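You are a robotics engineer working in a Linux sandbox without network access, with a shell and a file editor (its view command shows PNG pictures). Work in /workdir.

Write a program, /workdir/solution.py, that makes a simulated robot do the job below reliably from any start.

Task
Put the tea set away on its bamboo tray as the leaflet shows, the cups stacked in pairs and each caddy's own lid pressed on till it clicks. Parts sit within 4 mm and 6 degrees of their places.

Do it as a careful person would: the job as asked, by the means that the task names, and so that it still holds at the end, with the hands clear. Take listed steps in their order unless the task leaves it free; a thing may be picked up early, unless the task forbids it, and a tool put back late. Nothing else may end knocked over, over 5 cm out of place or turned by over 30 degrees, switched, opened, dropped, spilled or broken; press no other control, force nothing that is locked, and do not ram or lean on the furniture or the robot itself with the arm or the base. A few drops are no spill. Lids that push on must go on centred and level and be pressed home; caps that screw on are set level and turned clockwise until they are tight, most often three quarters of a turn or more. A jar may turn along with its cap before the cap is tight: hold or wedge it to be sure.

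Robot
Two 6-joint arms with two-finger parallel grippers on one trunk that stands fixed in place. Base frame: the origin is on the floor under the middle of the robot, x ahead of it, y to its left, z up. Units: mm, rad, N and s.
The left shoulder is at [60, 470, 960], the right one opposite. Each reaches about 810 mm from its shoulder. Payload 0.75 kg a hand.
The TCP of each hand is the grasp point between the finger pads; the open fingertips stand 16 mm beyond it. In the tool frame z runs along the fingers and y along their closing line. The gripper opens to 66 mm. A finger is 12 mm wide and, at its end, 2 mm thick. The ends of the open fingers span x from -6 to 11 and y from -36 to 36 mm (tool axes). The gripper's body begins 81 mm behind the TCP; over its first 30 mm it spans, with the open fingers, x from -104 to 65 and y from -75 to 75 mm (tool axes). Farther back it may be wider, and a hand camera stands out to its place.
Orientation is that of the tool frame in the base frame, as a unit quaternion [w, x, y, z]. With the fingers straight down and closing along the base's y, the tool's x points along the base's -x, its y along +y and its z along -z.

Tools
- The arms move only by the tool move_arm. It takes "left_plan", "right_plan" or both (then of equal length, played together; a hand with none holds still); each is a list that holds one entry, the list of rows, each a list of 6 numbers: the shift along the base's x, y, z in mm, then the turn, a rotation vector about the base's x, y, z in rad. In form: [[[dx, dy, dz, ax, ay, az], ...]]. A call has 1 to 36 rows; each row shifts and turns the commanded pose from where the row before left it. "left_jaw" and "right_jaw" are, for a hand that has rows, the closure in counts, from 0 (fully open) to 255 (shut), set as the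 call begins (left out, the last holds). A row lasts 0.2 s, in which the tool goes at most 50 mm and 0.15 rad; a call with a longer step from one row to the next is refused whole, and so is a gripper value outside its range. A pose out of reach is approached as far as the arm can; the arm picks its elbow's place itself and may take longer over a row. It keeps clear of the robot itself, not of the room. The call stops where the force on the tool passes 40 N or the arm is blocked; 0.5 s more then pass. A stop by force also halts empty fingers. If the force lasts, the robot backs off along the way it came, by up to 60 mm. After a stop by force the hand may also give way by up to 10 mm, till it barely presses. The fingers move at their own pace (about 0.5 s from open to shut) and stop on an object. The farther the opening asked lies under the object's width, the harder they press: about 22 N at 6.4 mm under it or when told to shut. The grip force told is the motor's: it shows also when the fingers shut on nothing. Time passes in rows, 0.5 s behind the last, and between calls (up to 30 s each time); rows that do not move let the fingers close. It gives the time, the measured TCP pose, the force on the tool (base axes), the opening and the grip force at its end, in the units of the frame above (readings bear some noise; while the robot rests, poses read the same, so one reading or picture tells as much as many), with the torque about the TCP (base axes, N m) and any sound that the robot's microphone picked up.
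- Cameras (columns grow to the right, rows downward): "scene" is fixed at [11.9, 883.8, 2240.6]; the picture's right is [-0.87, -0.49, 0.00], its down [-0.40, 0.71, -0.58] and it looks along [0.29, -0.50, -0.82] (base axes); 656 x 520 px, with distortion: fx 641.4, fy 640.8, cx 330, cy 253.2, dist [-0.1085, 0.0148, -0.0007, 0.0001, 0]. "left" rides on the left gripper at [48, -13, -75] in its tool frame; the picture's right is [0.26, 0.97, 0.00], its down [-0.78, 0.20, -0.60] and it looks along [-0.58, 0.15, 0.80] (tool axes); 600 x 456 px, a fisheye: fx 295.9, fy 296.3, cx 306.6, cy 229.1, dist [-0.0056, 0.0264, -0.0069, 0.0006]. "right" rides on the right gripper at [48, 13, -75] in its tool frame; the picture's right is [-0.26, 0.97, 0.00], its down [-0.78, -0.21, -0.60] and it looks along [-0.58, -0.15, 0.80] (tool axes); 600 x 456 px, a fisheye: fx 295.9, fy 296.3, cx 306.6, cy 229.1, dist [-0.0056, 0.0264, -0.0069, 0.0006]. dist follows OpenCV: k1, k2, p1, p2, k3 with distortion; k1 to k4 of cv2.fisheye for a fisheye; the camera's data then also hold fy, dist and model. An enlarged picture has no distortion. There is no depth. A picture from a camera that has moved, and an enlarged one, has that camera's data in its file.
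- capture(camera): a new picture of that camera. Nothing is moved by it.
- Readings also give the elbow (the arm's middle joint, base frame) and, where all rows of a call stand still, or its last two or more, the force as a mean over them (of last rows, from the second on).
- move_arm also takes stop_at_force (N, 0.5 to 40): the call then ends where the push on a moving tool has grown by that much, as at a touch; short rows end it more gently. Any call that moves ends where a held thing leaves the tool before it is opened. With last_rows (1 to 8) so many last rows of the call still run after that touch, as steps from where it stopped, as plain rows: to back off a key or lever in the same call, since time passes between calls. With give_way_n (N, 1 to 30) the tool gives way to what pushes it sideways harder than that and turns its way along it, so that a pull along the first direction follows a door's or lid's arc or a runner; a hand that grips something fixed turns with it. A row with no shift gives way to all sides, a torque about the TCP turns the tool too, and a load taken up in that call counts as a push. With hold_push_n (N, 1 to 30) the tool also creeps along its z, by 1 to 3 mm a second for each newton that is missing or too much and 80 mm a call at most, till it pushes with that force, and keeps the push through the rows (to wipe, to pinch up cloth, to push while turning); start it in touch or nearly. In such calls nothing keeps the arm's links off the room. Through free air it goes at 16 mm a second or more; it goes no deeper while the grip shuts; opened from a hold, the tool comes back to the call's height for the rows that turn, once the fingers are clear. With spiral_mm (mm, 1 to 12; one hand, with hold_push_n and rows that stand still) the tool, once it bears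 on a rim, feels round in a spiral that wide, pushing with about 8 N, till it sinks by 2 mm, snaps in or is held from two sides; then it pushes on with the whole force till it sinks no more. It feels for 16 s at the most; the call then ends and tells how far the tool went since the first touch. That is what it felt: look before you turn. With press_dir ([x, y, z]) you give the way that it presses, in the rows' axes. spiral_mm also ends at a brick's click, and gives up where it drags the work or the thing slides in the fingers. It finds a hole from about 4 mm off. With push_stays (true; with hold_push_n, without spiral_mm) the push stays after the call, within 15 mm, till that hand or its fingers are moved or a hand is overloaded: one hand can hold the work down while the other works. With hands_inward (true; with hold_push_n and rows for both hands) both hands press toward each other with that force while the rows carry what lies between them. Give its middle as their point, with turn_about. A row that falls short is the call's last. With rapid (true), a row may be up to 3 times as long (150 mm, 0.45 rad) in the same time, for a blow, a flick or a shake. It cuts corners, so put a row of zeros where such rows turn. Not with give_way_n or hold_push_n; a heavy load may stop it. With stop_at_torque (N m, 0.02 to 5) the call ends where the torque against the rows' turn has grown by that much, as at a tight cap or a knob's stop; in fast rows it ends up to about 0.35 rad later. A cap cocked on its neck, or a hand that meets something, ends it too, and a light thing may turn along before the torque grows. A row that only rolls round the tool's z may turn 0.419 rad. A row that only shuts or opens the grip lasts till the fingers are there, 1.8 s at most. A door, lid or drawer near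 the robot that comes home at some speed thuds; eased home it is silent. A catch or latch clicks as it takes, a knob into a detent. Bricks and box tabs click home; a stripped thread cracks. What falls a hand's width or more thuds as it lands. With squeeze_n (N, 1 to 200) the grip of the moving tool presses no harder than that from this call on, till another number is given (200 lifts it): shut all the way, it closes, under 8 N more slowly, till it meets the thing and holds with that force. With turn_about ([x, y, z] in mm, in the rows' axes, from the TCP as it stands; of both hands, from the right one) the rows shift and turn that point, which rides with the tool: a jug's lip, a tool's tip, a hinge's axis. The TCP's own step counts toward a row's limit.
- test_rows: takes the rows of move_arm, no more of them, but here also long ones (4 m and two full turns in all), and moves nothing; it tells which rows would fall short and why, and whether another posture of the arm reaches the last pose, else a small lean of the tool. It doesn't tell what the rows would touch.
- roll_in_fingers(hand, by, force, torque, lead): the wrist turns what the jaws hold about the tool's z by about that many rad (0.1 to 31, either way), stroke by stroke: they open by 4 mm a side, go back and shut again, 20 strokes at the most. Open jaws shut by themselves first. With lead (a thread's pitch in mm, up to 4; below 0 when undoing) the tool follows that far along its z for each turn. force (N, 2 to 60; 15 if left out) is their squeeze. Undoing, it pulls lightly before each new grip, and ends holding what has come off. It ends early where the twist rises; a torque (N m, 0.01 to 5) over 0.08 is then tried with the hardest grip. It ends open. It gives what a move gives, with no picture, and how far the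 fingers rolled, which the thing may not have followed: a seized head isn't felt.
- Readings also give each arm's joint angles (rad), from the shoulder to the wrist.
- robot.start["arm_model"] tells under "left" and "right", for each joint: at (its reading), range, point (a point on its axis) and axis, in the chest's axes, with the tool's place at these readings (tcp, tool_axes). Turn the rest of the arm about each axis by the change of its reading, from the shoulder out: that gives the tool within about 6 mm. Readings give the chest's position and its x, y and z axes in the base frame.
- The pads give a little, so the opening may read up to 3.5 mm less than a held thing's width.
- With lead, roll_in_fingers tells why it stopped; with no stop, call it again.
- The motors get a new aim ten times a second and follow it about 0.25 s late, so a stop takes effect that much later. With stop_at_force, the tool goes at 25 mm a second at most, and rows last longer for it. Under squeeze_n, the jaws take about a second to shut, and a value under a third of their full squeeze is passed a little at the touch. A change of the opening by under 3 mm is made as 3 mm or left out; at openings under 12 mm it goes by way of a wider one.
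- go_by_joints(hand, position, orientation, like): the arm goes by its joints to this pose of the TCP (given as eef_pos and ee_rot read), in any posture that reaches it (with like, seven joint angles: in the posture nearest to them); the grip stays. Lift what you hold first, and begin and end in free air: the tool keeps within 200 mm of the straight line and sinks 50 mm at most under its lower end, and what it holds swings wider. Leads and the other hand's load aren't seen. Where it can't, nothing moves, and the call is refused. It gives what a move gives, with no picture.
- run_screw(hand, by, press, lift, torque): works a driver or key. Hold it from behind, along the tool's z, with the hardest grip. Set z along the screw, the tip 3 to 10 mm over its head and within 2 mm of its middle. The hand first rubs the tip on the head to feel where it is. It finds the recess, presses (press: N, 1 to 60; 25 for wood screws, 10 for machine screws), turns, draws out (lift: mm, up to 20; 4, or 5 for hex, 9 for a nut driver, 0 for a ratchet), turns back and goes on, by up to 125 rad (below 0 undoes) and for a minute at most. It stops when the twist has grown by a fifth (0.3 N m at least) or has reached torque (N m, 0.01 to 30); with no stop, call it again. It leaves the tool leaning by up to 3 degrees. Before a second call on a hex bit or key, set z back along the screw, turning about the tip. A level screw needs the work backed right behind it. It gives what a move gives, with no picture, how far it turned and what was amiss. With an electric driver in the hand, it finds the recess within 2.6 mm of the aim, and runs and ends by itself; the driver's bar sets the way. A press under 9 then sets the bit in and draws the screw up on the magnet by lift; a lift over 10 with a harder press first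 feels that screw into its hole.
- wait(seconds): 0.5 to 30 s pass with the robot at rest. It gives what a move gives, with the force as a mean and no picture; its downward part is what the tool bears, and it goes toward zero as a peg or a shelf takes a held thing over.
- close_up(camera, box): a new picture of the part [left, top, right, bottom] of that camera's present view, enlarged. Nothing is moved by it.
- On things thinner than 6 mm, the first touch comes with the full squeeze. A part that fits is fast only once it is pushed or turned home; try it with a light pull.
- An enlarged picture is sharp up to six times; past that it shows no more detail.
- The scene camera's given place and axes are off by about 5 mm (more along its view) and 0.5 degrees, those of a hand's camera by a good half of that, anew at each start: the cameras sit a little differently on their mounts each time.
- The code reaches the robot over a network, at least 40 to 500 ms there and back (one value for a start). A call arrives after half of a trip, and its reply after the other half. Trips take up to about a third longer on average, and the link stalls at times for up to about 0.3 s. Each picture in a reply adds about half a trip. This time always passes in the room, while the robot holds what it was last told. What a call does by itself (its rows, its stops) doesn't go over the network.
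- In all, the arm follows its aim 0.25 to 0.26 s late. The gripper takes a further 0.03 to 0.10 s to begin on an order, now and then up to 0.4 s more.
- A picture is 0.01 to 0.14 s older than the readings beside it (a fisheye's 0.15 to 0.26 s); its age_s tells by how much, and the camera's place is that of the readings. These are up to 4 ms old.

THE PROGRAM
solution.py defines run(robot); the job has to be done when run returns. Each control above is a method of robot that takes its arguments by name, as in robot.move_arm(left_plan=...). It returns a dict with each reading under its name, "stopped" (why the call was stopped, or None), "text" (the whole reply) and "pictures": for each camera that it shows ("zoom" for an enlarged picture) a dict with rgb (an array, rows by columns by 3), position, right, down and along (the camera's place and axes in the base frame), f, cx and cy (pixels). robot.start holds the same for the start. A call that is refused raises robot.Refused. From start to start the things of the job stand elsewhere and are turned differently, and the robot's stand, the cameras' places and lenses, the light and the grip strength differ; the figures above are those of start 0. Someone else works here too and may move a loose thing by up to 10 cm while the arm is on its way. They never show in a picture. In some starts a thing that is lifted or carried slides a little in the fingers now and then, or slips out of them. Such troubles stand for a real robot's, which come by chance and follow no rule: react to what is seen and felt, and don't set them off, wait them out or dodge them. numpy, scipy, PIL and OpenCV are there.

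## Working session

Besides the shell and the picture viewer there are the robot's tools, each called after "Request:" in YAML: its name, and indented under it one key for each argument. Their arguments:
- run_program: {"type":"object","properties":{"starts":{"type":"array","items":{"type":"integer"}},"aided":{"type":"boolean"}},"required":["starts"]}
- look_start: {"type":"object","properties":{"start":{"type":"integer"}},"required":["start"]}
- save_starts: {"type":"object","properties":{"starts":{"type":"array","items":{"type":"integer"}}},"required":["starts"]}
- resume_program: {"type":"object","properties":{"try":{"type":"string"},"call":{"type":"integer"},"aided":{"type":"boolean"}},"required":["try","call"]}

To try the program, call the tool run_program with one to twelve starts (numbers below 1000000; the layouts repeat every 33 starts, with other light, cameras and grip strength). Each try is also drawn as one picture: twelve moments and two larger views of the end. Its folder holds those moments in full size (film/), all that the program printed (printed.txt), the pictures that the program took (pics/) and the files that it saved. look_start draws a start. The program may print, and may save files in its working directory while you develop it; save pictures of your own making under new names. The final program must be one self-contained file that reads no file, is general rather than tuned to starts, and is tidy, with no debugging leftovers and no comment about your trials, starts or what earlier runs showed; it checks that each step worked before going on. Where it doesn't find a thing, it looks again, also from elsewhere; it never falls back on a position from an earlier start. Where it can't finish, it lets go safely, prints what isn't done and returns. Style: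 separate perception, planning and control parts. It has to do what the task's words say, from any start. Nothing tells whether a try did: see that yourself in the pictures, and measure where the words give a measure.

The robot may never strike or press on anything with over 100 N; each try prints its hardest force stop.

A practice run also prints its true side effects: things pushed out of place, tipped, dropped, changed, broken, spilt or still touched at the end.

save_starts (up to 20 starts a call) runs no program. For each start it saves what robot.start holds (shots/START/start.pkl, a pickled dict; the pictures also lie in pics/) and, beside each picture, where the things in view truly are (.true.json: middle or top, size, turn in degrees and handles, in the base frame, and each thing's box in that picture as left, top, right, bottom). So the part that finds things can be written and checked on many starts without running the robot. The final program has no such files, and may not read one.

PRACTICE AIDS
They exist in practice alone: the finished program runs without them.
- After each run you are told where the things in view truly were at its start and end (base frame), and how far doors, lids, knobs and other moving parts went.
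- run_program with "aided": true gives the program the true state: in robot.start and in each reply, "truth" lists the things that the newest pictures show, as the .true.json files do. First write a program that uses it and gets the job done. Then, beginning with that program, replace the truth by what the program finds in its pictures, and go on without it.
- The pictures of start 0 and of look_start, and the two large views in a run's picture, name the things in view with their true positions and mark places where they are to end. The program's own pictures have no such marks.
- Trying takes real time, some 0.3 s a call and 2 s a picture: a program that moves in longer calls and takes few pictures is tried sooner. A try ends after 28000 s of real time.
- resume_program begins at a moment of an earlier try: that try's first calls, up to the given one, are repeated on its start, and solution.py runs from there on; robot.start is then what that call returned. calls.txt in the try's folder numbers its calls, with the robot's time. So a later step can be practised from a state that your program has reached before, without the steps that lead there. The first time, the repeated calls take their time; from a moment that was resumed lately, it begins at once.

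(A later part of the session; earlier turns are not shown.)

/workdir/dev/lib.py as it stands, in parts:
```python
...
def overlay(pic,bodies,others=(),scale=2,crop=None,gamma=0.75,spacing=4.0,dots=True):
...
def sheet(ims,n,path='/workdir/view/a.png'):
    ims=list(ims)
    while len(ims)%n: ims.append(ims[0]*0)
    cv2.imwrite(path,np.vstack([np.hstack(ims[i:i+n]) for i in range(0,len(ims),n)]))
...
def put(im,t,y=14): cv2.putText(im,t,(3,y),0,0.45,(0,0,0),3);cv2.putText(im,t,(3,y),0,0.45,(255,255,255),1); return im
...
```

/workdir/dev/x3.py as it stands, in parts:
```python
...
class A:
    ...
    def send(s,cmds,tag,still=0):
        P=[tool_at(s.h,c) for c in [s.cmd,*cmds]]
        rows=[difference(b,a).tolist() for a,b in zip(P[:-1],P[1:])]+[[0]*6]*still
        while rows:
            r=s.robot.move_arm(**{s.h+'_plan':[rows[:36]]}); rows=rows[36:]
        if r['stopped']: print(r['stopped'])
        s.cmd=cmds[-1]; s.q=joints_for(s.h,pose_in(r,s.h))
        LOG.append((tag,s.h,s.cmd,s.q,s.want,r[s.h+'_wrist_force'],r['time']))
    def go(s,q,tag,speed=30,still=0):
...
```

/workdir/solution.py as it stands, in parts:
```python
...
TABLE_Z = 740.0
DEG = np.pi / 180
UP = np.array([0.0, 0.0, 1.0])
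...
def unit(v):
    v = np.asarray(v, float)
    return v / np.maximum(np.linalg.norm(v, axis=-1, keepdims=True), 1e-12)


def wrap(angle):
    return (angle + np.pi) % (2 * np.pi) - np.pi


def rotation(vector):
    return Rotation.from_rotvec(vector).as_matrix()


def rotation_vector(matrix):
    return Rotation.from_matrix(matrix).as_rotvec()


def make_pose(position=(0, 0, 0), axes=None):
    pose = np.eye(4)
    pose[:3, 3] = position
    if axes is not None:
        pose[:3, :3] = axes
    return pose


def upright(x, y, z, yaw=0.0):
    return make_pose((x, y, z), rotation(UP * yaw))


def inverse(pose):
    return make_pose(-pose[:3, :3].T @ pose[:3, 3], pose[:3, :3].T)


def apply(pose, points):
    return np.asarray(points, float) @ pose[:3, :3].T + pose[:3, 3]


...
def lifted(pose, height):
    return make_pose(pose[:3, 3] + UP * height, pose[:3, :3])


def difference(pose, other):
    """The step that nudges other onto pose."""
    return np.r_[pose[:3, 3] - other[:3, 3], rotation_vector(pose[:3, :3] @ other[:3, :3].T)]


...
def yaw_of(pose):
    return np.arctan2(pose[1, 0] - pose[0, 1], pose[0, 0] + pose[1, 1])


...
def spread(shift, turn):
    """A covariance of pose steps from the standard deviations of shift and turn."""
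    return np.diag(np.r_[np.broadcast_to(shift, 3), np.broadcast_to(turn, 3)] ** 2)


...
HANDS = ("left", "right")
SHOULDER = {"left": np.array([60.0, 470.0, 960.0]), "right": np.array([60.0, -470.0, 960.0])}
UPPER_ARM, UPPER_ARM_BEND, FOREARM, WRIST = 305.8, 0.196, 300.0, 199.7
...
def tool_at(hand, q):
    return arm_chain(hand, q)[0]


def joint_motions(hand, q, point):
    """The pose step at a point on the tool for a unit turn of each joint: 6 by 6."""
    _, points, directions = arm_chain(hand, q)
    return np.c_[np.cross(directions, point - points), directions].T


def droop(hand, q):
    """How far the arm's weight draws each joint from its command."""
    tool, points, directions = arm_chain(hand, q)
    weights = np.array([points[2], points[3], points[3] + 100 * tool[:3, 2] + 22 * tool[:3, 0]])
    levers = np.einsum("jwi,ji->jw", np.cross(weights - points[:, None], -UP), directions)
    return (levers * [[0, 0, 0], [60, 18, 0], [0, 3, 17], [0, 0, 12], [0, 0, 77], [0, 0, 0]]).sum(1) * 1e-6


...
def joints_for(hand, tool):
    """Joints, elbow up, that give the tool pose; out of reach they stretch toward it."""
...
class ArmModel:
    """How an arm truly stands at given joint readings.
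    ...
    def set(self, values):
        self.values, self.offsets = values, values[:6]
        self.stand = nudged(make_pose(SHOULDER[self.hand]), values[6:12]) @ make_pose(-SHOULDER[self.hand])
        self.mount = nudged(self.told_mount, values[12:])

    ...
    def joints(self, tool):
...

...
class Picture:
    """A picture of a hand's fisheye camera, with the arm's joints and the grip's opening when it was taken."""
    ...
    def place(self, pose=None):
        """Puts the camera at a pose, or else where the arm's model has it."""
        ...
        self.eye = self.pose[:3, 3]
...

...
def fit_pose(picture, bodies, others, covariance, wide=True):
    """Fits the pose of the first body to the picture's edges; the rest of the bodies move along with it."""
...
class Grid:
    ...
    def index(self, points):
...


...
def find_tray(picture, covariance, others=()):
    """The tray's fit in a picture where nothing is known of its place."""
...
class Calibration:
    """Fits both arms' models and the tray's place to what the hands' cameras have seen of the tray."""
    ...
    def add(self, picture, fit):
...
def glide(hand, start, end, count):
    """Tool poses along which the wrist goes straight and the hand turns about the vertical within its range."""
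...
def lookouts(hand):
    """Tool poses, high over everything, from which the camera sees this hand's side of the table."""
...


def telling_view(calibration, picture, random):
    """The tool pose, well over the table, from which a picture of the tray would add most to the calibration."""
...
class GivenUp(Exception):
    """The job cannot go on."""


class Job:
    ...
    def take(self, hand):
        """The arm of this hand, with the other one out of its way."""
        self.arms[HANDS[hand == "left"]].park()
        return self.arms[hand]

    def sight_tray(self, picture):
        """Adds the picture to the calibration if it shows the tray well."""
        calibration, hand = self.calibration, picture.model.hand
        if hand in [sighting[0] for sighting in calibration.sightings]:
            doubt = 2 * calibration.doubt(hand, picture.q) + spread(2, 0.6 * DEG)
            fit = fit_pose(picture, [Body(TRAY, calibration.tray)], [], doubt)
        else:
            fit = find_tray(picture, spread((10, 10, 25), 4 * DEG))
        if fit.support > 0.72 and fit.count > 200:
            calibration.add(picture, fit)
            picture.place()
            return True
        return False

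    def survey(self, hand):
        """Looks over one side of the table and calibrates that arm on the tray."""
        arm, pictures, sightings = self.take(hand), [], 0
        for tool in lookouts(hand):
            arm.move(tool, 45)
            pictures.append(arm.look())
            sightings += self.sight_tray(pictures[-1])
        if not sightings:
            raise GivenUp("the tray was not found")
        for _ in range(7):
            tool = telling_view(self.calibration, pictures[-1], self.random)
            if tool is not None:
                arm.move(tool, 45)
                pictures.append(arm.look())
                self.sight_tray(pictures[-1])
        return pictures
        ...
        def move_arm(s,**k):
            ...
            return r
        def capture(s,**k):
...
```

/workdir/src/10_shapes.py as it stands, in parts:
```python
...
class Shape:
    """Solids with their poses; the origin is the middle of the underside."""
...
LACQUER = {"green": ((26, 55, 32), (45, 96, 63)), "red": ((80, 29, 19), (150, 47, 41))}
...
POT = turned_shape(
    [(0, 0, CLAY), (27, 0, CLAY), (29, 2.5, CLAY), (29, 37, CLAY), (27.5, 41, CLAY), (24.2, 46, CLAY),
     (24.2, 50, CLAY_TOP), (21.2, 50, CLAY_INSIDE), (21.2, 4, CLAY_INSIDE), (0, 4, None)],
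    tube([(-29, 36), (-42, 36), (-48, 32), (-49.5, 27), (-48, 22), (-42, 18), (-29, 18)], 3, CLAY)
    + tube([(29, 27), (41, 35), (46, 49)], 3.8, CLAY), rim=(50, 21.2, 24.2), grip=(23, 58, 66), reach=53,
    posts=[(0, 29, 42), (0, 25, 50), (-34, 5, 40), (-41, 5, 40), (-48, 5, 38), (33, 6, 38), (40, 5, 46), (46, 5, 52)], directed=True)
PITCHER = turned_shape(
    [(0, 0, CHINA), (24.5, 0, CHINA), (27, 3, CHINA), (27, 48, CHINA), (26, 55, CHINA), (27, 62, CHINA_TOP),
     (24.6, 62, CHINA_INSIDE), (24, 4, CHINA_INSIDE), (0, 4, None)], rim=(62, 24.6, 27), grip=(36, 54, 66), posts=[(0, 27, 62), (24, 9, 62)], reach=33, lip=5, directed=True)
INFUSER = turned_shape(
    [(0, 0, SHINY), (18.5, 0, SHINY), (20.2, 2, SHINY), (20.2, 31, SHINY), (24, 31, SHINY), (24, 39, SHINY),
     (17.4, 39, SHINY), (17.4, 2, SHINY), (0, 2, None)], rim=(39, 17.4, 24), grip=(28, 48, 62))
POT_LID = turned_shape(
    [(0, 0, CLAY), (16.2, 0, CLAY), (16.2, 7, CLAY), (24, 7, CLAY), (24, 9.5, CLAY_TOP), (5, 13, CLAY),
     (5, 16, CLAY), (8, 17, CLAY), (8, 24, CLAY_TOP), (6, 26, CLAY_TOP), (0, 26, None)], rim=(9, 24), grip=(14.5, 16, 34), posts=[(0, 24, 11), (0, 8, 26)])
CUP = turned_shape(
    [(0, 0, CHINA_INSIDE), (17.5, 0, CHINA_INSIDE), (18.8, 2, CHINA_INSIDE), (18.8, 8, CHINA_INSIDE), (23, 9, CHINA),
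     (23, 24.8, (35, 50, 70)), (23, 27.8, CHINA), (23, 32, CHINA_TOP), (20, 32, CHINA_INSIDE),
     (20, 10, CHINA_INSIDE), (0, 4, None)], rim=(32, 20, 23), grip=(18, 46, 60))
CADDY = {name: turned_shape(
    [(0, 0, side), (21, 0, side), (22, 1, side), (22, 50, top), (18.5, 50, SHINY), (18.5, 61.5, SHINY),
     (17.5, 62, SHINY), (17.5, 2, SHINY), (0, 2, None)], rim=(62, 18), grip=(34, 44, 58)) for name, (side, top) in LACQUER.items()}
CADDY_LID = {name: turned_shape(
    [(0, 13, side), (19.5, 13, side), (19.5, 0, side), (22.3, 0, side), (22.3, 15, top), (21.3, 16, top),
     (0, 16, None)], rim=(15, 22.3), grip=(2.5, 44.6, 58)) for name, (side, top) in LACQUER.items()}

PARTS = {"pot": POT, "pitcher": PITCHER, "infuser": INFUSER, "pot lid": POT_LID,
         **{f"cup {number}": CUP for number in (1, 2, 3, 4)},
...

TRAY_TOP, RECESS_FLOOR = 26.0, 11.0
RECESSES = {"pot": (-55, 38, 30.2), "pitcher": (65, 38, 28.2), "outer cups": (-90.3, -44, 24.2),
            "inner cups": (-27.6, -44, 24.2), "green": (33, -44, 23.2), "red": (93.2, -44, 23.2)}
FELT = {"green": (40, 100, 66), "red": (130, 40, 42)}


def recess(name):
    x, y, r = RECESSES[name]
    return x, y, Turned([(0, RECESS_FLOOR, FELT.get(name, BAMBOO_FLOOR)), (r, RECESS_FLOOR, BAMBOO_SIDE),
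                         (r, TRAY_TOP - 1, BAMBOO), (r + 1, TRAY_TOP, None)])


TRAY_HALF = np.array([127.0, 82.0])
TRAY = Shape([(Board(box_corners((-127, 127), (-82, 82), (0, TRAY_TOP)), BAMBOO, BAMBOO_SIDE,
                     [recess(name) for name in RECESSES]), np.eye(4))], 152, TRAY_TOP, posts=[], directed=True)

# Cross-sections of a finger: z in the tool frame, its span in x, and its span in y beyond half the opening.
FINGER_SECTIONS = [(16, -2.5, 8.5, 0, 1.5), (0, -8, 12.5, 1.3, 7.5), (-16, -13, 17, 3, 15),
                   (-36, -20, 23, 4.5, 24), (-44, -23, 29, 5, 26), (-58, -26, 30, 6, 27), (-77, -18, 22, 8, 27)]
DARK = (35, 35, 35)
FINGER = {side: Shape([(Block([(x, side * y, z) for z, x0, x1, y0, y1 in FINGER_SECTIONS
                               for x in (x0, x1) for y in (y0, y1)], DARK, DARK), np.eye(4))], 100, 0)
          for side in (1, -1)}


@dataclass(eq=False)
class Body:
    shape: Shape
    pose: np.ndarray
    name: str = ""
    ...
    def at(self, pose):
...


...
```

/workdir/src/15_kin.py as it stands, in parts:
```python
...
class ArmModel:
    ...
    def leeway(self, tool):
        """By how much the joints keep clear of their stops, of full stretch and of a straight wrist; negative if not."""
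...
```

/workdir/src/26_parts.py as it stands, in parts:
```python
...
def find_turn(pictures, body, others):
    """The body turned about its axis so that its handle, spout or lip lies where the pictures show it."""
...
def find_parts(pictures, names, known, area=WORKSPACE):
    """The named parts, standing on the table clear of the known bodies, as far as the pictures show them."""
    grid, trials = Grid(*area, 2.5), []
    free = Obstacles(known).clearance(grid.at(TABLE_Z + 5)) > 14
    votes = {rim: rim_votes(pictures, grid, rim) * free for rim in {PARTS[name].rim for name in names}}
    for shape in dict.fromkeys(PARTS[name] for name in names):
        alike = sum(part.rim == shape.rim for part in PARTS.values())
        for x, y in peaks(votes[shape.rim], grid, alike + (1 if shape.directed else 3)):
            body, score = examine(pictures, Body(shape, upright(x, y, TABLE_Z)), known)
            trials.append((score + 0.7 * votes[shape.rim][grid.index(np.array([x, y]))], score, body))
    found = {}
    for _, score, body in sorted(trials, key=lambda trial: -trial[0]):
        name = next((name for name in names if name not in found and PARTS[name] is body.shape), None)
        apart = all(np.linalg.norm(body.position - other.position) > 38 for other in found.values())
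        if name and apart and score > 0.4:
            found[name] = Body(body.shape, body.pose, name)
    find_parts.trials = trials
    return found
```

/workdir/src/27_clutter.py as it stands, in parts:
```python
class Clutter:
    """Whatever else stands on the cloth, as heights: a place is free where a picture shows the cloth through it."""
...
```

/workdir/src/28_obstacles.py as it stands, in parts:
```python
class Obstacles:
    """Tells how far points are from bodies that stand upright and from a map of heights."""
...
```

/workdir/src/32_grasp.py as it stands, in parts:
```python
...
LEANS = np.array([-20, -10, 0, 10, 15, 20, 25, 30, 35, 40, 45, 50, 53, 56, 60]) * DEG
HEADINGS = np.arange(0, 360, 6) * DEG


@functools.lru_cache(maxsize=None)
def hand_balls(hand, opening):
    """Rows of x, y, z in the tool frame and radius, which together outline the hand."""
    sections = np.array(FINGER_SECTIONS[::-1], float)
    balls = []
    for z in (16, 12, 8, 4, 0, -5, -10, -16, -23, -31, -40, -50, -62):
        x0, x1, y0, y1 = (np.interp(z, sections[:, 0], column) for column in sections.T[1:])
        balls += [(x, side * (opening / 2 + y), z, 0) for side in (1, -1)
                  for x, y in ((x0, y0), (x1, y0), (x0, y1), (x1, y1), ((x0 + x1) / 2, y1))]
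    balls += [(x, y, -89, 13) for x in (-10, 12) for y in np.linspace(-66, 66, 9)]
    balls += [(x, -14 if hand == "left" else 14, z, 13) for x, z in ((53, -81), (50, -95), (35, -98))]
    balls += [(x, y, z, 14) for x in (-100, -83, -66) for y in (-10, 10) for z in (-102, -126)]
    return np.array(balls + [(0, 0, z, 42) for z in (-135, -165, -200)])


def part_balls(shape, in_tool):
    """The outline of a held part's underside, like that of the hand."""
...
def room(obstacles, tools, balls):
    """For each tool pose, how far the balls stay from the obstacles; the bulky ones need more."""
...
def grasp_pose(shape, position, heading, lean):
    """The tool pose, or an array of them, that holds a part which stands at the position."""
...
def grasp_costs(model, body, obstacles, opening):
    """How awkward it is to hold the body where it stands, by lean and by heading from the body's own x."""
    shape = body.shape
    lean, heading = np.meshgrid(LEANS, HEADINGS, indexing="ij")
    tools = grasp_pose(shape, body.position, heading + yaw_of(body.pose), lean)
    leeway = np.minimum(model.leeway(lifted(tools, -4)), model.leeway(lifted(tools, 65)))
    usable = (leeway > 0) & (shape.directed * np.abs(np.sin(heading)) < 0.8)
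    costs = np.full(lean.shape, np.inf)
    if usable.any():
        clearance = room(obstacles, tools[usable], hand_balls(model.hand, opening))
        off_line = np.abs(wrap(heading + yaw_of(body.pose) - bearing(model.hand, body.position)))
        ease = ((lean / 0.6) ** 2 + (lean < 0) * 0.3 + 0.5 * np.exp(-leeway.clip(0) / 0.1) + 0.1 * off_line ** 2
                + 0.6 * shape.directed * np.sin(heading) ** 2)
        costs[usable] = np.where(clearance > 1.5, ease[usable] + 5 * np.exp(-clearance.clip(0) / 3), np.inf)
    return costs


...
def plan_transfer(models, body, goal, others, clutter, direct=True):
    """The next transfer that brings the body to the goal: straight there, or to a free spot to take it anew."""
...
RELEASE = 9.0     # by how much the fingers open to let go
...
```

```bash
cd /workdir && python - <<'EOF'
s=open('src/10_shapes.py').read()
old=s[s.index('PARTS = {"pot"'):s.index("def recess(name)")]
new='''TRAY_TOP, RECESS_FLOOR = 26.0, 11.0
RECESSES = {"pot": (-55, 38, 30.2), "pitcher": (65, 38, 28.2), "outer cup": (-90.3, -44, 24.2),
            "inner cup": (-27.6, -44, 24.2), "green caddy": (33, -44, 23.2), "red caddy": (93.2, -44, 23.2)}
FELT = {"green caddy": (40, 100, 66), "red caddy": (130, 40, 42)}


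@dataclass
class Seat:
    """Where the leaflet puts a part: in its recess, or on another part."""
    shape: Shape
    base: str = None            # the part that it stands on
    rise: float = RECESS_FLOOR  # the height of its underside over that of the base or the tray
    depth: float = TRAY_TOP - RECESS_FLOOR  # how far it sinks in
    yaw: float = 0.0
    pressed: bool = False


STEPS = [{"pot": Seat(POT), "pitcher": Seat(PITCHER, yaw=np.pi)},
         {"infuser": Seat(INFUSER, "pot", 19, 31)},
         {"pot lid": Seat(POT_LID, "infuser", 32, 7)},
         {f"{place} cup": Seat(CUP) for place in ("outer", "inner")},
         {f"{place} top cup": Seat(CUP, f"{place} cup", 24, 8) for place in ("outer", "inner")},
         {f"{name} caddy": Seat(CADDY[name]) for name in LACQUER},
         {f"{name} lid": Seat(CADDY_LID[name], f"{name} caddy", 50, 12, pressed=True) for name in LACQUER}]
SEATS = {name: seat for step in STEPS for name, seat in step.items()}
PARTS = {name: seat.shape for name, seat in SEATS.items()}


'''
s=s.replace(old,new).replace("grip=(28, 48, 62)","grip=(30.5, 48, 62)").replace("grip=(2.5, 44.6, 58)","grip=(4, 44.6, 58)").replace("grip=(18, 46, 60)","grip=(19, 46, 60)")
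open('src/10_shapes.py','w').write(s)
s=open('src/26_parts.py').read()
s=s.replace("    find_parts.trials = trials\n","")
open('src/26_parts.py','w').write(s)
s=open('src/32_grasp.py').read()
s=s.replace("((x0 + x1) / 2, y1))]","((x0 + x1) / 2, y0), ((x0 + x1) / 2, y1))]")
s=s.replace("""        clearance = room(obstacles, tools[usable], hand_balls(model.hand, opening))
""","""        balls = hand_balls(model.hand, opening)
        clearance = room(obstacles, tools[usable], balls)
        if shape is POT:
            clearance = np.minimum(clearance, room(Obstacles([Body(POT_EARS, body.pose)]), tools[usable], balls) - 1)
""")
s=s.replace("HEADINGS = np.arange(0, 360, 6) * DEG\n","HEADINGS = np.arange(0, 360, 6) * DEG\nPOT_EARS = Shape([], POT.reach, POT.height, posts=[post for post in POT.posts if post[0]])\n")
open('src/32_grasp.py','w').write(s)
EOF
cat > src/29_world.py <<'EOF'
class World:
    """What is known of the table: the tray, the parts seated on it, the loose ones and the clutter."""

    def __init__(self, tray):
        self.tray, self.seated, self.loose, self.clutter = tray, {}, {}, None

    def on_tray(self, tray=None):
        """The tray and the parts seated on it."""
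        tray = self.tray if tray is None else tray
        return [Body(TRAY, tray, "tray"), *(Body(PARTS[name], tray @ pose, name) for name, pose in self.seated.items())]

    def bodies(self, without=None):
        return [body for body in [*self.on_tray(), *self.loose.values()] if body.name != without]

    def obstacles(self, without=None):
        return Obstacles(self.bodies(without), self.clutter)

    def seat(self, name):
        """The pose in the tray's frame at which a part belongs."""
        seat = SEATS[name]
        if seat.base is None:
            return upright(*RECESSES[name][:2], seat.rise, seat.yaw)
        return upright(*(self.seated[seat.base][:3, 3] + seat.rise * UP))
EOF
cat > src/34_route.py <<'EOF'
def drawn_in(model, tool, by):
    """The tool pose drawn level toward the shoulder by this much, or by more if the arm would not reach it."""
    wrist = tool[:3, 3] - WRIST * tool[:3, 2] - apply(model.stand, SHOULDER[model.hand])
    excess = np.hypot(*wrist[:2]) - np.sqrt(max(598.0 ** 2 - wrist[2] ** 2, 0))
    return make_pose(np.r_[-unit(wrist[:2]) * max(by, excess), 0]) @ tool


def plan_route(model, start, end, balls, obstacles):
    """Tool poses to pass on the way: up, across at a height that clears everything, and down to the end."""
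    def raised(tool, level):
        lowest = (apply(tool, balls[:, :3])[:, 2] - balls[:, 3]).min()
        return drawn_in(model, lifted(tool, max(TABLE_Z + level - lowest, 0)), 0)

    best = (-np.inf, None)
    for inward, level in itertools.product((0, 80, 160), range(80, 230, 15)):
        first, last = raised(start, level), raised(end, level)
        stops = [first, drawn_in(model, first, inward), drawn_in(model, last, inward), last]
        poses = np.vstack([glide(model.hand, a, b, 24) for a, b in zip(stops, stops[1:])])
        spare = min(room(obstacles, poses, balls).min() - 16, 300 * (model.leeway(poses).min() + 0.04))
        best = max(best, (spare, stops), key=lambda pair: pair[0])
        if spare > 0:
            break
    return [*best[1], end]


def step_order(models, world, names):
    """The parts of one step, first the one whose seat is harder to reach past the other."""
    def trouble(name, after):
        goals = {each: Body(PARTS[each], world.tray @ world.seat(each)) for each in names}
        obstacles = Obstacles(world.on_tray() + [goals[each] for each in after], world.clutter)
        return min(grasp_costs(model, goals[name], obstacles, PARTS[name].grip[1] + RELEASE).min()
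                   for model in models.values())

    return min(itertools.permutations(names),
               key=lambda order: sum(min(trouble(name, order[:k]), 100) for k, name in enumerate(order)))
EOF
cat > src/40_control.py <<'EOF'
# ----------------------------------------------------------------- control

FRICTION = np.array([3, 14, 5, 4, 3, 4]) * 1e-3     # by how much a moving joint trails its command
PARKED = np.array([1.0, -0.7, 2.2, 0, 1.6, 0])
MOST_ROWS = 36
WIDEST = 66.0


class Stopped(Exception):
    """A move ended early."""


def told_tool(reply, hand):
    return make_pose(reply[hand + "_eef_pos"], Rotation.from_quat(np.roll(reply[hand + "_ee_rot"], -1)).as_matrix())


def told_camera(data):
    return make_pose(data["position"], rotation(rotation_vector(np.c_[data["right"], data["down"], data["along"]])))


class Arm:
    """Moves one arm by its readings. Poses are true ones, as far as its model knows."""

    def __init__(self, robot, hand):
        self.robot, self.hand = robot, hand
        self.model = ArmModel(hand, inverse(told_tool(robot.start, hand)) @ told_camera(robot.start["pictures"][hand]))
        self.read(robot.start)
        self.command, self.bias = self.q - droop(hand, self.q), np.zeros(6)

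    def read(self, reply):
        self.reply, self.q = reply, joints_for(self.hand, told_tool(reply, self.hand))
        self.opening = reply[self.hand + "_grip_width"]

    @property
    def tool(self):
        return self.model.tool(self.q)

    def rest_command(self, q):
        """The command under which the joints would stand at q if they had no friction."""
        return q - droop(self.hand, q) + self.bias

    @property
    def slack(self):
        """How far each joint's command pulls beyond it."""
        return self.command - self.rest_command(self.q)

    def look(self):
        data = self.robot.capture(camera=self.hand)["pictures"][self.hand]
        self.q = joints_for(self.hand, told_camera(data) @ inverse(self.model.told_mount))
        return Picture(data, self.model, self.q, self.opening)

    def send(self, commands, opening=None, **options):
        """Plays joint commands, one a row or more where the step is long."""
        poses, rows = [tool_at(self.hand, q) for q in [self.command, *commands]], []
        for before, after in zip(poses, poses[1:]):
            step = difference(after, before)
            pieces = int(max(np.linalg.norm(step[:3]) / 48, np.linalg.norm(step[3:]) / 0.145)) + 1
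            rows += [(step / pieces).tolist()] * pieces
        if opening is not None:
            options[self.hand + "_jaw"] = int(np.clip(round(255 * (1 - opening / WIDEST)), 0, 255))
        for first in range(0, len(rows), MOST_ROWS):
            self.read(self.robot.move_arm(**{self.hand + "_plan": [rows[first:first + MOST_ROWS]]}, **options))
            if self.reply["stopped"]:
                self.command = self.rest_command(self.q)
                raise Stopped(self.reply["stopped"])
        self.command = commands[-1]

    def follow(self, path, free=True, **options):
        """Takes the joints along a path, making up for droop and friction. In free air it learns what was missing."""
        commands, slack, last = [], np.clip(self.slack, -FRICTION, FRICTION), self.q
        for q in path:
            slack = np.clip(slack + 6 * (q - last), -FRICTION, FRICTION)
            commands.append(self.rest_command(q) + slack)
            last = q
        self.send(commands, **options)
        if free:
            self.bias = self.bias + self.slack - np.clip(self.slack, -FRICTION, FRICTION)

    def move(self, stops, pace=35.0, **options):
        """Glides from pose to pose at no more than pace mm a row."""
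        path, start = [], self.tool
        for stop in stops:
            turn = np.abs(self.model.joints(stop) - self.model.joints(start)).max()
            length = max(np.linalg.norm(stop[:3, 3] - start[:3, 3]), 300 * turn * (pace > 15))
            if length > 1 or stop is stops[-1]:
                path += list(self.model.joints(glide(self.hand, start, stop, int(1.6 * length / pace) + 1)))
                start = stop
        self.follow(path, **options)

    def settle(self, goal, held=np.eye(4), aside=0.5, height=2.0):
        """Trims the joints till a frame that the tool carries is at the goal. Joints turn back only if they must."""
        allowed = np.array([aside, aside, height, 0.015, 0.015, 0.02])
        for _ in range(6):
            now = self.tool @ held
            miss = difference(goal, now) / allowed
            if max(np.hypot(*miss[:2]), *np.abs(miss[2:])) < 1:
                return
            motions = joint_motions(self.hand, self.q + self.model.offsets, now[:3, 3]) / allowed[:, None]
            ease = np.full(6, 0.05)
            for _ in range(3):
                step = np.linalg.solve(motions.T @ motions + np.diag(ease ** -2.0), motions.T @ miss)
                ease = np.where(step * self.slack < 0, np.minimum(ease, 2e-5 / FRICTION), ease)
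            if np.abs(miss - motions @ step).max() > 0.8:
                step = np.linalg.solve(motions.T @ motions + np.eye(6) / 0.05 ** 2, motions.T @ miss)
            self.follow([self.q + step])

    def set_opening(self, opening):
        self.send([self.command] * 4, opening)

    def parked_pose(self):
        return self.model.tool(PARKED * [-1 if self.hand == "left" else 1, 1, 1, 1, 1, 1])
EOF
cat > src/50_task.py <<'EOF'
class GivenUp(Exception):
    """The job cannot go on."""


class Mishap(Exception):
    """A part is not where or how it should be."""


def note(*values):
    pass


class Job:
    def __init__(self, robot):
        self.robot = robot
        self.arms = {hand: Arm(robot, hand) for hand in HANDS}
        self.models = {hand: arm.model for hand, arm in self.arms.items()}
        self.calibration = Calibration(self.models)
        self.random = np.random.default_rng(0)
        self.world = None

    def travel(self, arm, end, held=None, **options):
        """Moves the hand, and the part that it holds, over everything to a pose."""
        balls = np.vstack([hand_balls(arm.hand, WIDEST), *([part_balls(held.shape, held.pose)] if held else [])])
        obstacles = self.world.obstacles() if self.world else Obstacles([])
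        arm.move(plan_route(arm.model, arm.tool, end, balls, obstacles), 35 if held else 45, **options)

    def park(self, arm):
        if np.linalg.norm(arm.parked_pose()[:3, 3] - arm.tool[:3, 3]) > 40:
            self.travel(arm, arm.parked_pose())

    def take(self, hand):
        """The arm of this hand, with the other one out of its way."""
        self.park(self.arms[HANDS[hand == "left"]])
        return self.arms[hand]

    def sight_tray(self, picture):
        """Adds the picture to the calibration if it shows the tray well."""
        calibration, hand = self.calibration, picture.model.hand
        if hand in [sighting[0] for sighting in calibration.sightings]:
            doubt = 2 * calibration.doubt(hand, picture.q) + spread(2, 0.6 * DEG)
            fit = fit_pose(picture, [Body(TRAY, calibration.tray)], [], doubt)
        else:
            fit = find_tray(picture, spread((10, 10, 25), 4 * DEG))
        if fit.support > 0.72 and fit.count > 200:
            calibration.add(picture, fit)
            picture.place()
            return True
        return False

    def survey(self, hand):
        """Looks over one side of the table and calibrates that arm on the tray."""
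        arm, pictures, sightings = self.take(hand), [], 0
        for tool in lookouts(hand):
            arm.move([tool], 45)
            pictures.append(arm.look())
            sightings += self.sight_tray(pictures[-1])
        if not sightings:
            raise GivenUp("the tray was not found")
        for _ in range(7):
            tool = telling_view(self.calibration, pictures[-1], self.random)
            if tool is not None:
                arm.move([tool], 45)
                pictures.append(arm.look())
                self.sight_tray(pictures[-1])
        return pictures

    def take_stock(self):
        pictures = [picture for hand in HANDS[::-1] for picture in self.survey(hand)]
        for picture in pictures:
            picture.place()
        self.world = world = World(self.calibration.tray)
        world.loose = find_parts(pictures, list(PARTS), world.on_tray())
        world.clutter = Clutter(pictures, world.bodies())
        note("stock", pictures)

    def locate(self, arm, body, doubt):
        """The standing part as a new picture shows it."""
        picture, others = arm.look(), self.world.bodies(body.name)
        if body.shape.directed and doubt > 3:
            fit = fit_pose(picture, [body], others, spread((doubt, doubt, 1.5), (0.01, 0.01, 3 * DEG)))
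            body = find_turn([picture], body.at(fit.pose), others)
        fit = fit_pose(picture, [body], others, spread((doubt, doubt, 1.5), (0.01, 0.01, 3 * DEG * body.shape.directed)))
        note("locate", picture, [body.at(fit.pose)], others, fit)
        if fit.support < 0.4:
            raise Mishap(f"the {body.name} is not where it was")
        return body.at(upright(*fit.pose[:3, 3], yaw_of(fit.pose)))

    def in_hand(self, picture, held, doubt):
        """The held part with its pose in the tool frame as the picture shows it."""
        turned = np.kron(np.eye(2), picture.tool[:3, :3])
        covariance = turned @ spread(np.array([1, 0.6, 1]) * doubt, np.array([0.01, 0.025, 0.01]) * doubt) @ turned.T
        fit = fit_pose(picture, [held.at(picture.tool @ held.pose)], self.world.bodies(), covariance)
        note("in hand", picture, [held.at(fit.pose)], self.world.bodies(), fit)
        if fit.support < 0.35:
            raise Mishap(f"the {held.name} is not in the fingers")
        return held.at(inverse(picture.tool) @ fit.pose)

    def tray_seen(self, picture, held=None):
        """The tray's pose as this picture has it."""
        others = [*self.world.loose.values(), *([held.at(picture.tool @ held.pose)] if held else [])]
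        doubt = 2 * self.calibration.doubt(picture.model.hand, picture.q) + spread((1.5, 1.5, 0.3), (0.001, 0.001, 0.01))
        fit = fit_pose(picture, self.world.on_tray(), others, doubt)
        note("tray", picture, self.world.on_tray(fit.pose), others, fit, difference(fit.pose, self.world.tray))
        if fit.support < 0.4:
            raise Mishap("the tray is not where it was")
        return fit.pose

    def pick(self, name, transfer):
        """Grasps a part and lifts it. Returns it with its pose in the tool frame."""
        arm, body = self.take(transfer.hand), self.world.loose[name]
        shape, heading = body.shape, yaw_of(body.pose) + transfer.pick_heading

        def grasp(height):
            return lifted(grasp_pose(shape, body.position, heading, transfer.lean), height)

        over = shape.height - shape.grip[0] + 8
        self.travel(arm, grasp(over + 35), opening=shape.grip[2])
        self.world.loose[name] = body = self.locate(arm, body, 5)
        if shape.directed:
            if abs(wrap(yaw_of(body.pose) + transfer.pick_heading - heading)) > 8 * DEG:
                return None
            heading = yaw_of(body.pose) + transfer.pick_heading
        arm.move([grasp(over)], 15)
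        arm.settle(grasp(over), aside=1.2, height=3)
        body = self.locate(arm, body, 2)
        arm.move([grasp(2)], 8)
        arm.settle(grasp(0), aside=1.0, height=1.0)
        note("grasp", arm, difference(arm.tool, grasp(0)))
        held = body.at(inverse(arm.tool) @ body.pose)
        arm.set_opening(0)
        note("closed", arm.opening, arm.reply[arm.hand + "_grasp_force"])
        if abs(arm.opening - shape.grip[1] + 1.5) > 4:
            raise Mishap(f"the fingers missed the {name}")
        del self.world.loose[name]
        held.pose[1, 3] = 0
        arm.move([lifted(arm.tool, 25)], 12)
        return self.in_hand(arm.look(), held, 2)

    def aimed(self, arm, held, goal):
        """The goal turned about its axis so that the hand comes to the planned heading."""
        return goal

    def lower(self, arm, held, goal, depth):
        """Lowers the held part from just over its goal. Returns by how much it stays short."""
        tool = goal @ inverse(held.pose)
        arm.move([lifted(tool, -1)], 5, free=False)
        miss = difference(arm.tool @ held.pose, goal)
        note("lowered", arm, miss, arm.reply[arm.hand + "_wrist_force"])
        return miss[2]

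    def let_go(self, arm, held):
        arm.set_opening(held.shape.grip[1] + RELEASE)
        arm.move([lifted(arm.tool, held.shape.height - held.shape.grip[0] + 25)], 12)

    def put_down(self, arm, held, goal):
        """Sets the held part on the table."""
        self.travel(arm, lifted(goal @ inverse(held.pose), 20), held)
        held = self.in_hand(arm.look(), held, 1)
        self.lower(arm, held, lifted(goal, -1), 0)
        pose = arm.tool @ held.pose
        self.let_go(arm, held)
        self.world.loose[held.name] = self.locate(arm, held.at(upright(*pose[:2, 3], TABLE_Z, yaw_of(pose))), 2)

    def put_in(self, arm, held, goal):
        """Sets the held part in its seat."""
        world, seat = self.world, SEATS[held.name]
        in_tray = inverse(world.tray) @ goal
        self.travel(arm, lifted(goal @ inverse(held.pose), seat.depth + 22), held)
        for gap in (12, 4):
            picture = arm.look()
            held = self.in_hand(picture, held, 1)
            goal = self.tray_seen(picture, held) @ in_tray
            arm.move([lifted(goal @ inverse(held.pose), seat.depth + gap + 1)], 6)
            arm.settle(lifted(goal, seat.depth + gap), held.pose, 1.0 if gap > 5 else 0.5)
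            note("hover", arm, difference(arm.tool @ held.pose, lifted(goal, seat.depth + gap)))
        self.lower(arm, held, goal, seat.depth)
        picture = arm.look()
        held = self.in_hand(picture, held, 1)
        pose = inverse(self.tray_seen(picture, held)) @ picture.tool @ held.pose
        note("down", difference(pose, in_tray))
        self.let_go(arm, held)
        world.seated[held.name] = in_tray
        picture = arm.look()
        tray = self.tray_seen(picture)
        others = [body for body in world.on_tray(tray) if body.name != held.name]
        fit = fit_pose(picture, [held.at(tray @ in_tray)], others, spread((1.5, 1.5, 3), (0.03, 0.03, 0.05 * seat.shape.directed)))
        note("seated", picture, [held.at(fit.pose)], others, fit, difference(inverse(tray) @ fit.pose, in_tray))
        found = inverse(tray) @ fit.pose
        world.seated[held.name] = upright(*found[:2, 3], in_tray[2, 3], yaw_of(found))

    def choose_part(self, name):
        """Gives this name to the easiest of the loose parts of its shape."""
        loose, goal = self.world.loose, self.world.tray @ self.world.seat(name)
        alike = [other for other in loose if PARTS[other] is PARTS[name]]
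        if len(alike) > 1:
            best = min(alike, key=lambda other: plan_transfer(
                self.models, loose[other], goal, self.world.bodies(other), self.world.clutter).cost)
            loose[name], loose[best] = loose[best], loose[name]
            loose[name].name, loose[best].name = name, best

    def put_away(self, name):
        world = self.world
        self.choose_part(name)
        for _ in range(6):
            goal = world.tray @ world.seat(name)
            transfer = plan_transfer(self.models, world.loose[name], goal, world.bodies(name), world.clutter)
            note("plan", name, transfer)
            if transfer.hand is None:
                raise GivenUp(f"no hand can bring the {name} to its place")
            held = self.pick(name, transfer)
            if held is None:
                continue
            if transfer.goal[2, 3] < TABLE_Z + 5:
                self.put_down(self.arms[transfer.hand], held, transfer.goal)
            else:
                self.put_in(self.arms[transfer.hand], held, transfer.goal)
                return
        raise GivenUp(f"the {name} could not be seated")

    def work(self):
        self.take_stock()
        for step in STEPS:
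            for name in step_order(self.models, self.world, list(step)):
                self.put_away(name)
        for arm in self.arms.values():
            self.park(arm)


def run(robot):
    Job(robot).work()
EOF
cat > dev/h.py <<'EOF'


# ---- development harness
import pickle, time, traceback
LOG, TXT, RAW = [], [], {}
_run = run
def _f(v):
    if isinstance(v, Fit): return 'sup %.2f n %d' % (v.support, v.count)
    if isinstance(v, Transfer): return '%s lean %d cost %.1f goal %s' % (v.hand, v.lean / DEG, v.cost, None if v.goal is None else v.goal[:3, 3].round())
    if isinstance(v, np.ndarray) and v.shape == (6,): return '[%.1f %.1f %.1f | %.1f %.1f %.1f]' % (*v[:3], *(v[3:] / DEG))
    if isinstance(v, float): return '%.1f' % v
    if isinstance(v, (Picture, Arm)) or isinstance(v, list) and (not v or isinstance(v[0], (Body, Picture))): return ''
    return str(v)
def _p(v):
    if isinstance(v, Picture): return ('pic', v.number, v.model.hand, v.q, v.opening, v.model.values)
    if isinstance(v, Body): return ('body', v.name, v.pose, next((n for n in PARTS if PARTS[n] is v.shape), 'tray'))
    if isinstance(v, Arm): return ('arm', v.hand, v.q, v.command, v.bias)
    if isinstance(v, (Fit, Transfer)): return dict(v.__dict__)
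    if isinstance(v, list): return [_p(x) for x in v]
    return v
def note(tag, *values):
    LOG.append((tag, CALLS[0], [_p(v) for v in values]))
    TXT.append('%d #%d %s %s' % (len(LOG) - 1, CALLS[0], tag, ' '.join(filter(None, map(_f, values)))))
CALLS = [0]; MOVES = []
_look, _send = Arm.look, Arm.send
def look(self):
    p = _look(self); p.number = len(RAW) - 1; return p
def send(self, commands, opening=None, **o):
    q0, c0 = self.q, self.command
    try: _send(self, commands, opening, **o)
    finally: MOVES.append((CALLS[0], self.hand, q0, c0, np.array(commands), self.q, self.bias, opening, o, self.opening, self.reply[self.hand + '_wrist_force']))
Arm.look, Arm.send = look, send
class Spy:
    def __init__(s, robot): s.robot, s.start, s.Refused = robot, robot.start, robot.Refused
    def __getattr__(s, name):
        def call(**k):
            r = getattr(s.robot, name)(**k); CALLS[0] += 1
            if name == 'capture':
                d = dict(r['pictures'][k['camera']]); d['rgb'] = cv2.imencode('.jpg', d['rgb'], [1, 97])[1]; d['truth'] = r.get('truth'); RAW[len(RAW)] = d
            extra = {a: b for a, b in r.items() if not a.startswith(('left', 'right', 'chest', 'time', 'text', 'pictures', 'truth', 'taken')) and b}
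            if extra: note('reply', str(extra), r.get('time'))
            return r
        return call
def run(robot):
    t = time.process_time()
    try: _run(Spy(robot))
    except Exception: TXT.append(traceback.format_exc()); print(TXT[-1][-500:])
    finally:
        mounts = {h: inverse(told_tool(robot.start, h)) @ told_camera(robot.start['pictures'][h]) for h in HANDS}
        pickle.dump(dict(log=LOG, raw=RAW, moves=MOVES, mounts=mounts), open('log.pkl', 'wb'))
        open('notes.txt', 'w').write('\n'.join(TXT) + '\n')
        print('calls', CALLS[0], 'pics', len(RAW), 'cpu %.0f' % (time.process_time() - t))
EOF
cat >> dev/lib.py <<'EOF'
class Log:
    def __init__(s,d):
        d=glob.glob('/workdir/runs/'+d+'/log.pkl')[0]; s.__dict__.update(pickle.load(open(d,'rb'))); s.dir=d[:-8]
    def get(s,v):
        if isinstance(v,tuple) and v and v[0]=='pic':
            d=dict(s.raw[v[1]]); d['rgb']=cv2.imdecode(d['rgb'],1); m=ArmModel(v[2],s.mounts[v[2]]); m.set(v[5]); p=Picture(d,m,v[3],v[4]); p.truth=d['truth']; p.number=v[1]; return p
        if isinstance(v,tuple) and v and v[0]=='body': return Body(PARTS.get(v[3],TRAY),v[2],v[1])
        if isinstance(v,list): return [s.get(x) for x in v]
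        return v
    def __getitem__(s,i): return s.get(s.log[i][2])
    def tags(s,*t): return [i for i,e in enumerate(s.log) if e[0] in t]
    def show(s,idx,n=4,crop=320,**k):
        ims=[]
        for i in idx:
            v=s[i]; ims.append(put(overlay(v[0],v[1],v[2],crop=crop,**k),'%d %s %.2f'%(i,s.log[i][0],v[3]['support'])))
        sheet(ims,n)
EOF
cat > mk.sh <<'EOF'
#!/bin/sh
cd /workdir; python - "$@" <<'PY'
import glob,sys
parts=[open(f).read().strip('\n') for f in sorted(glob.glob('src/*.py'))]+[open('dev/%s.py'%a).read().strip('\n') for a in sys.argv[1:]]
open('solution.py','w').write('\n\n\n'.join(parts)+'\n')
PY
python -c "import ast;ast.parse(open('solution.py').read())"
EOF
chmod +x mk.sh; ./mk.sh h
```

```text
(no output)
```

Request:
run_program:
  starts: [2,28]
  aided: true

```text
start 2: the program ran to its end; ended at 250 s after 96 calls; force stops 0; side effects: tea pitcher is still touched; tea pitcher does not stay where it was left; picture: runs/012_start2/film.png
truly, at the start (base frame, mm): bamboo tea tray middle [500.0, 45.0, 753.0], turned 1.0 degrees; small clay pot middle [547.0, 292.0, 765.0], turned 130.0 degrees; steel infuser middle [440.0, 354.0, 759.0], turned -52.0 degrees; clay pot lid middle [401.0, 215.0, 753.0], turned 79.0 degrees; small pitcher middle [316.0, 258.0, 771.0], turned 68.0 degrees; tasting cup middle [303.0, 114.0, 756.0], turned 130.0 degrees; tasting cup middle [354.0, -145.0, 756.0], turned -79.0 degrees; tasting cup middle [492.0, -201.0, 756.0], turned 142.0 degrees; tasting cup middle [517.0, -278.0, 756.0], turned -74.0 degrees; green caddy middle [278.0, -191.0, 771.0], turned 94.0 degrees; red caddy middle [602.0, -267.0, 771.0], turned -3.0 degrees; green caddy lid middle [327.0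, -278.0, 748.0], turned 107.0 degrees; red caddy lid middle [296.0, -12.0, 748.0], turned 164.0 degrees; battery candle middle [388.0, 415.0, 775.0], turned -90.0 degrees
truly, at the end (base frame, mm): bamboo tea tray middle [500.0, 45.0, 753.0], turned 1.0 degrees; small clay pot middle [442.0, 82.0, 775.0], turned 2.0 degrees; steel infuser middle [440.0, 354.0, 759.0], turned -52.0 degrees; clay pot lid middle [401.0, 215.0, 753.0], turned 79.0 degrees; small pitcher middle [566.0, 85.0, 821.0], turned 3.0 degrees; tasting cup middle [303.0, 114.0, 756.0], turned 130.0 degrees; tasting cup middle [354.0, -145.0, 756.0], turned -79.0 degrees; tasting cup middle [492.0, -201.0, 756.0], turned 142.0 degrees; tasting cup middle [517.0, -278.0, 756.0], turned -74.0 degrees; green caddy middle [278.0, -191.0, 771.0], turned 94.0 degrees; red caddy middle [602.0, -267.0, 771.0], turned -3.0 degrees; green caddy lid middle [327.0, -278.0, 748.0], turned 107.0 degrees; red caddy lid middle [296.0, -12.0, 748.0], turned 164.0 degrees; leaflet middle [797.0, -25.0, 873.0], turned -86.0 degrees; battery candle middle [388.0, 415.0, 775.0], turned -90.0 degrees; lantern roof middle [528.0, 490.0, 772.0], turned -80.0 degrees
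 File "solution.py", line 1596, in work
    self.put_away(name)
    ~~~~~~~~~~~~~^^^^^^
  File "solution.py", line 1588, in put_away
    self.put_in(self.arms[transfer.hand], held, transfer.goal)
    ~~~~~~~~~~~^^^^^^^^^^^^^^^^^^^^^^^^^^^^^^^^^^^^^^^^^^^^^^^
  File "solution.py", line 1543, in put_in
    held = self.in_hand(picture, held, 1)
  File "solution.py", line 1467, in in_hand
    raise Mishap(f"the {held.name} is not in the fingers")
<run_path>.Mishap: the pitcher is not in the fingers

calls 96 pics 39 cpu 33

start 28: the program ran to its end; ended at 720 s after 405 calls; force stops 0; side effects: none; picture: runs/012_start28/film.png
truly, at the start (base frame, mm): bamboo tea tray middle [493.0, 195.0, 753.0], turned -90.0 degrees; small clay pot middle [429.0, 470.0, 765.0], turned -55.0 degrees; steel infuser middle [597.0, 370.0, 759.0], turned -109.0 degrees; clay pot lid middle [631.0, 108.0, 753.0], turned 170.0 degrees; small pitcher middle [325.0, 446.0, 771.0], turned -6.0 degrees; tasting cup middle [326.0, 333.0, 756.0], turned 37.0 degrees; tasting cup middle [340.0, 153.0, 756.0], turned -69.0 degrees; tasting cup middle [338.0, 228.0, 756.0], turned 3.0 degrees; tasting cup middle [319.0, 68.0, 756.0], turned -14.0 degrees; green caddy middle [385.0, -99.0, 771.0], turned -5.0 degrees; red caddy middle [604.0, -35.0, 771.0], turned 17.0 degrees; green caddy lid middle [467.0, -57.0, 748.0], turned 8.0 degrees; red caddy lid middle [314.0, -60.0, 748.0], turned 116.0 degrees; battery candle middle [388.0, 615.0, 775.0], turned -90.0 degrees
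truly, at the end (base frame, mm): bamboo tea tray middle [493.0, 195.0, 753.0], turned -90.0 degrees; small clay pot middle [533.0, 250.0, 775.0], turned -87.0 degrees; steel infuser middle [532.0, 250.0, 789.0], turned -91.0 degrees; clay pot lid middle [533.0, 249.0, 816.0], turned 170.0 degrees; small pitcher middle [532.0, 131.0, 781.0], turned -89.0 degrees; tasting cup middle [450.0, 224.0, 790.0], turned 19.0 degrees; tasting cup middle [449.0, 224.0, 766.0], turned -51.0 degrees; tasting cup middle [450.0, 287.0, 790.0], turned 19.0 degrees; tasting cup middle [449.0, 287.0, 766.0], turned 15.0 degrees; green caddy middle [451.0, 162.0, 781.0], turned -24.0 degrees; red caddy middle [450.0, 102.0, 781.0], turned 38.0 degrees; green caddy lid middle [451.0, 162.0, 809.0], turned 55.0 degrees; red caddy lid middle [448.0, 104.0, 815.0], turned 141.0 degrees
calls 405 pics 112 cpu 65
```

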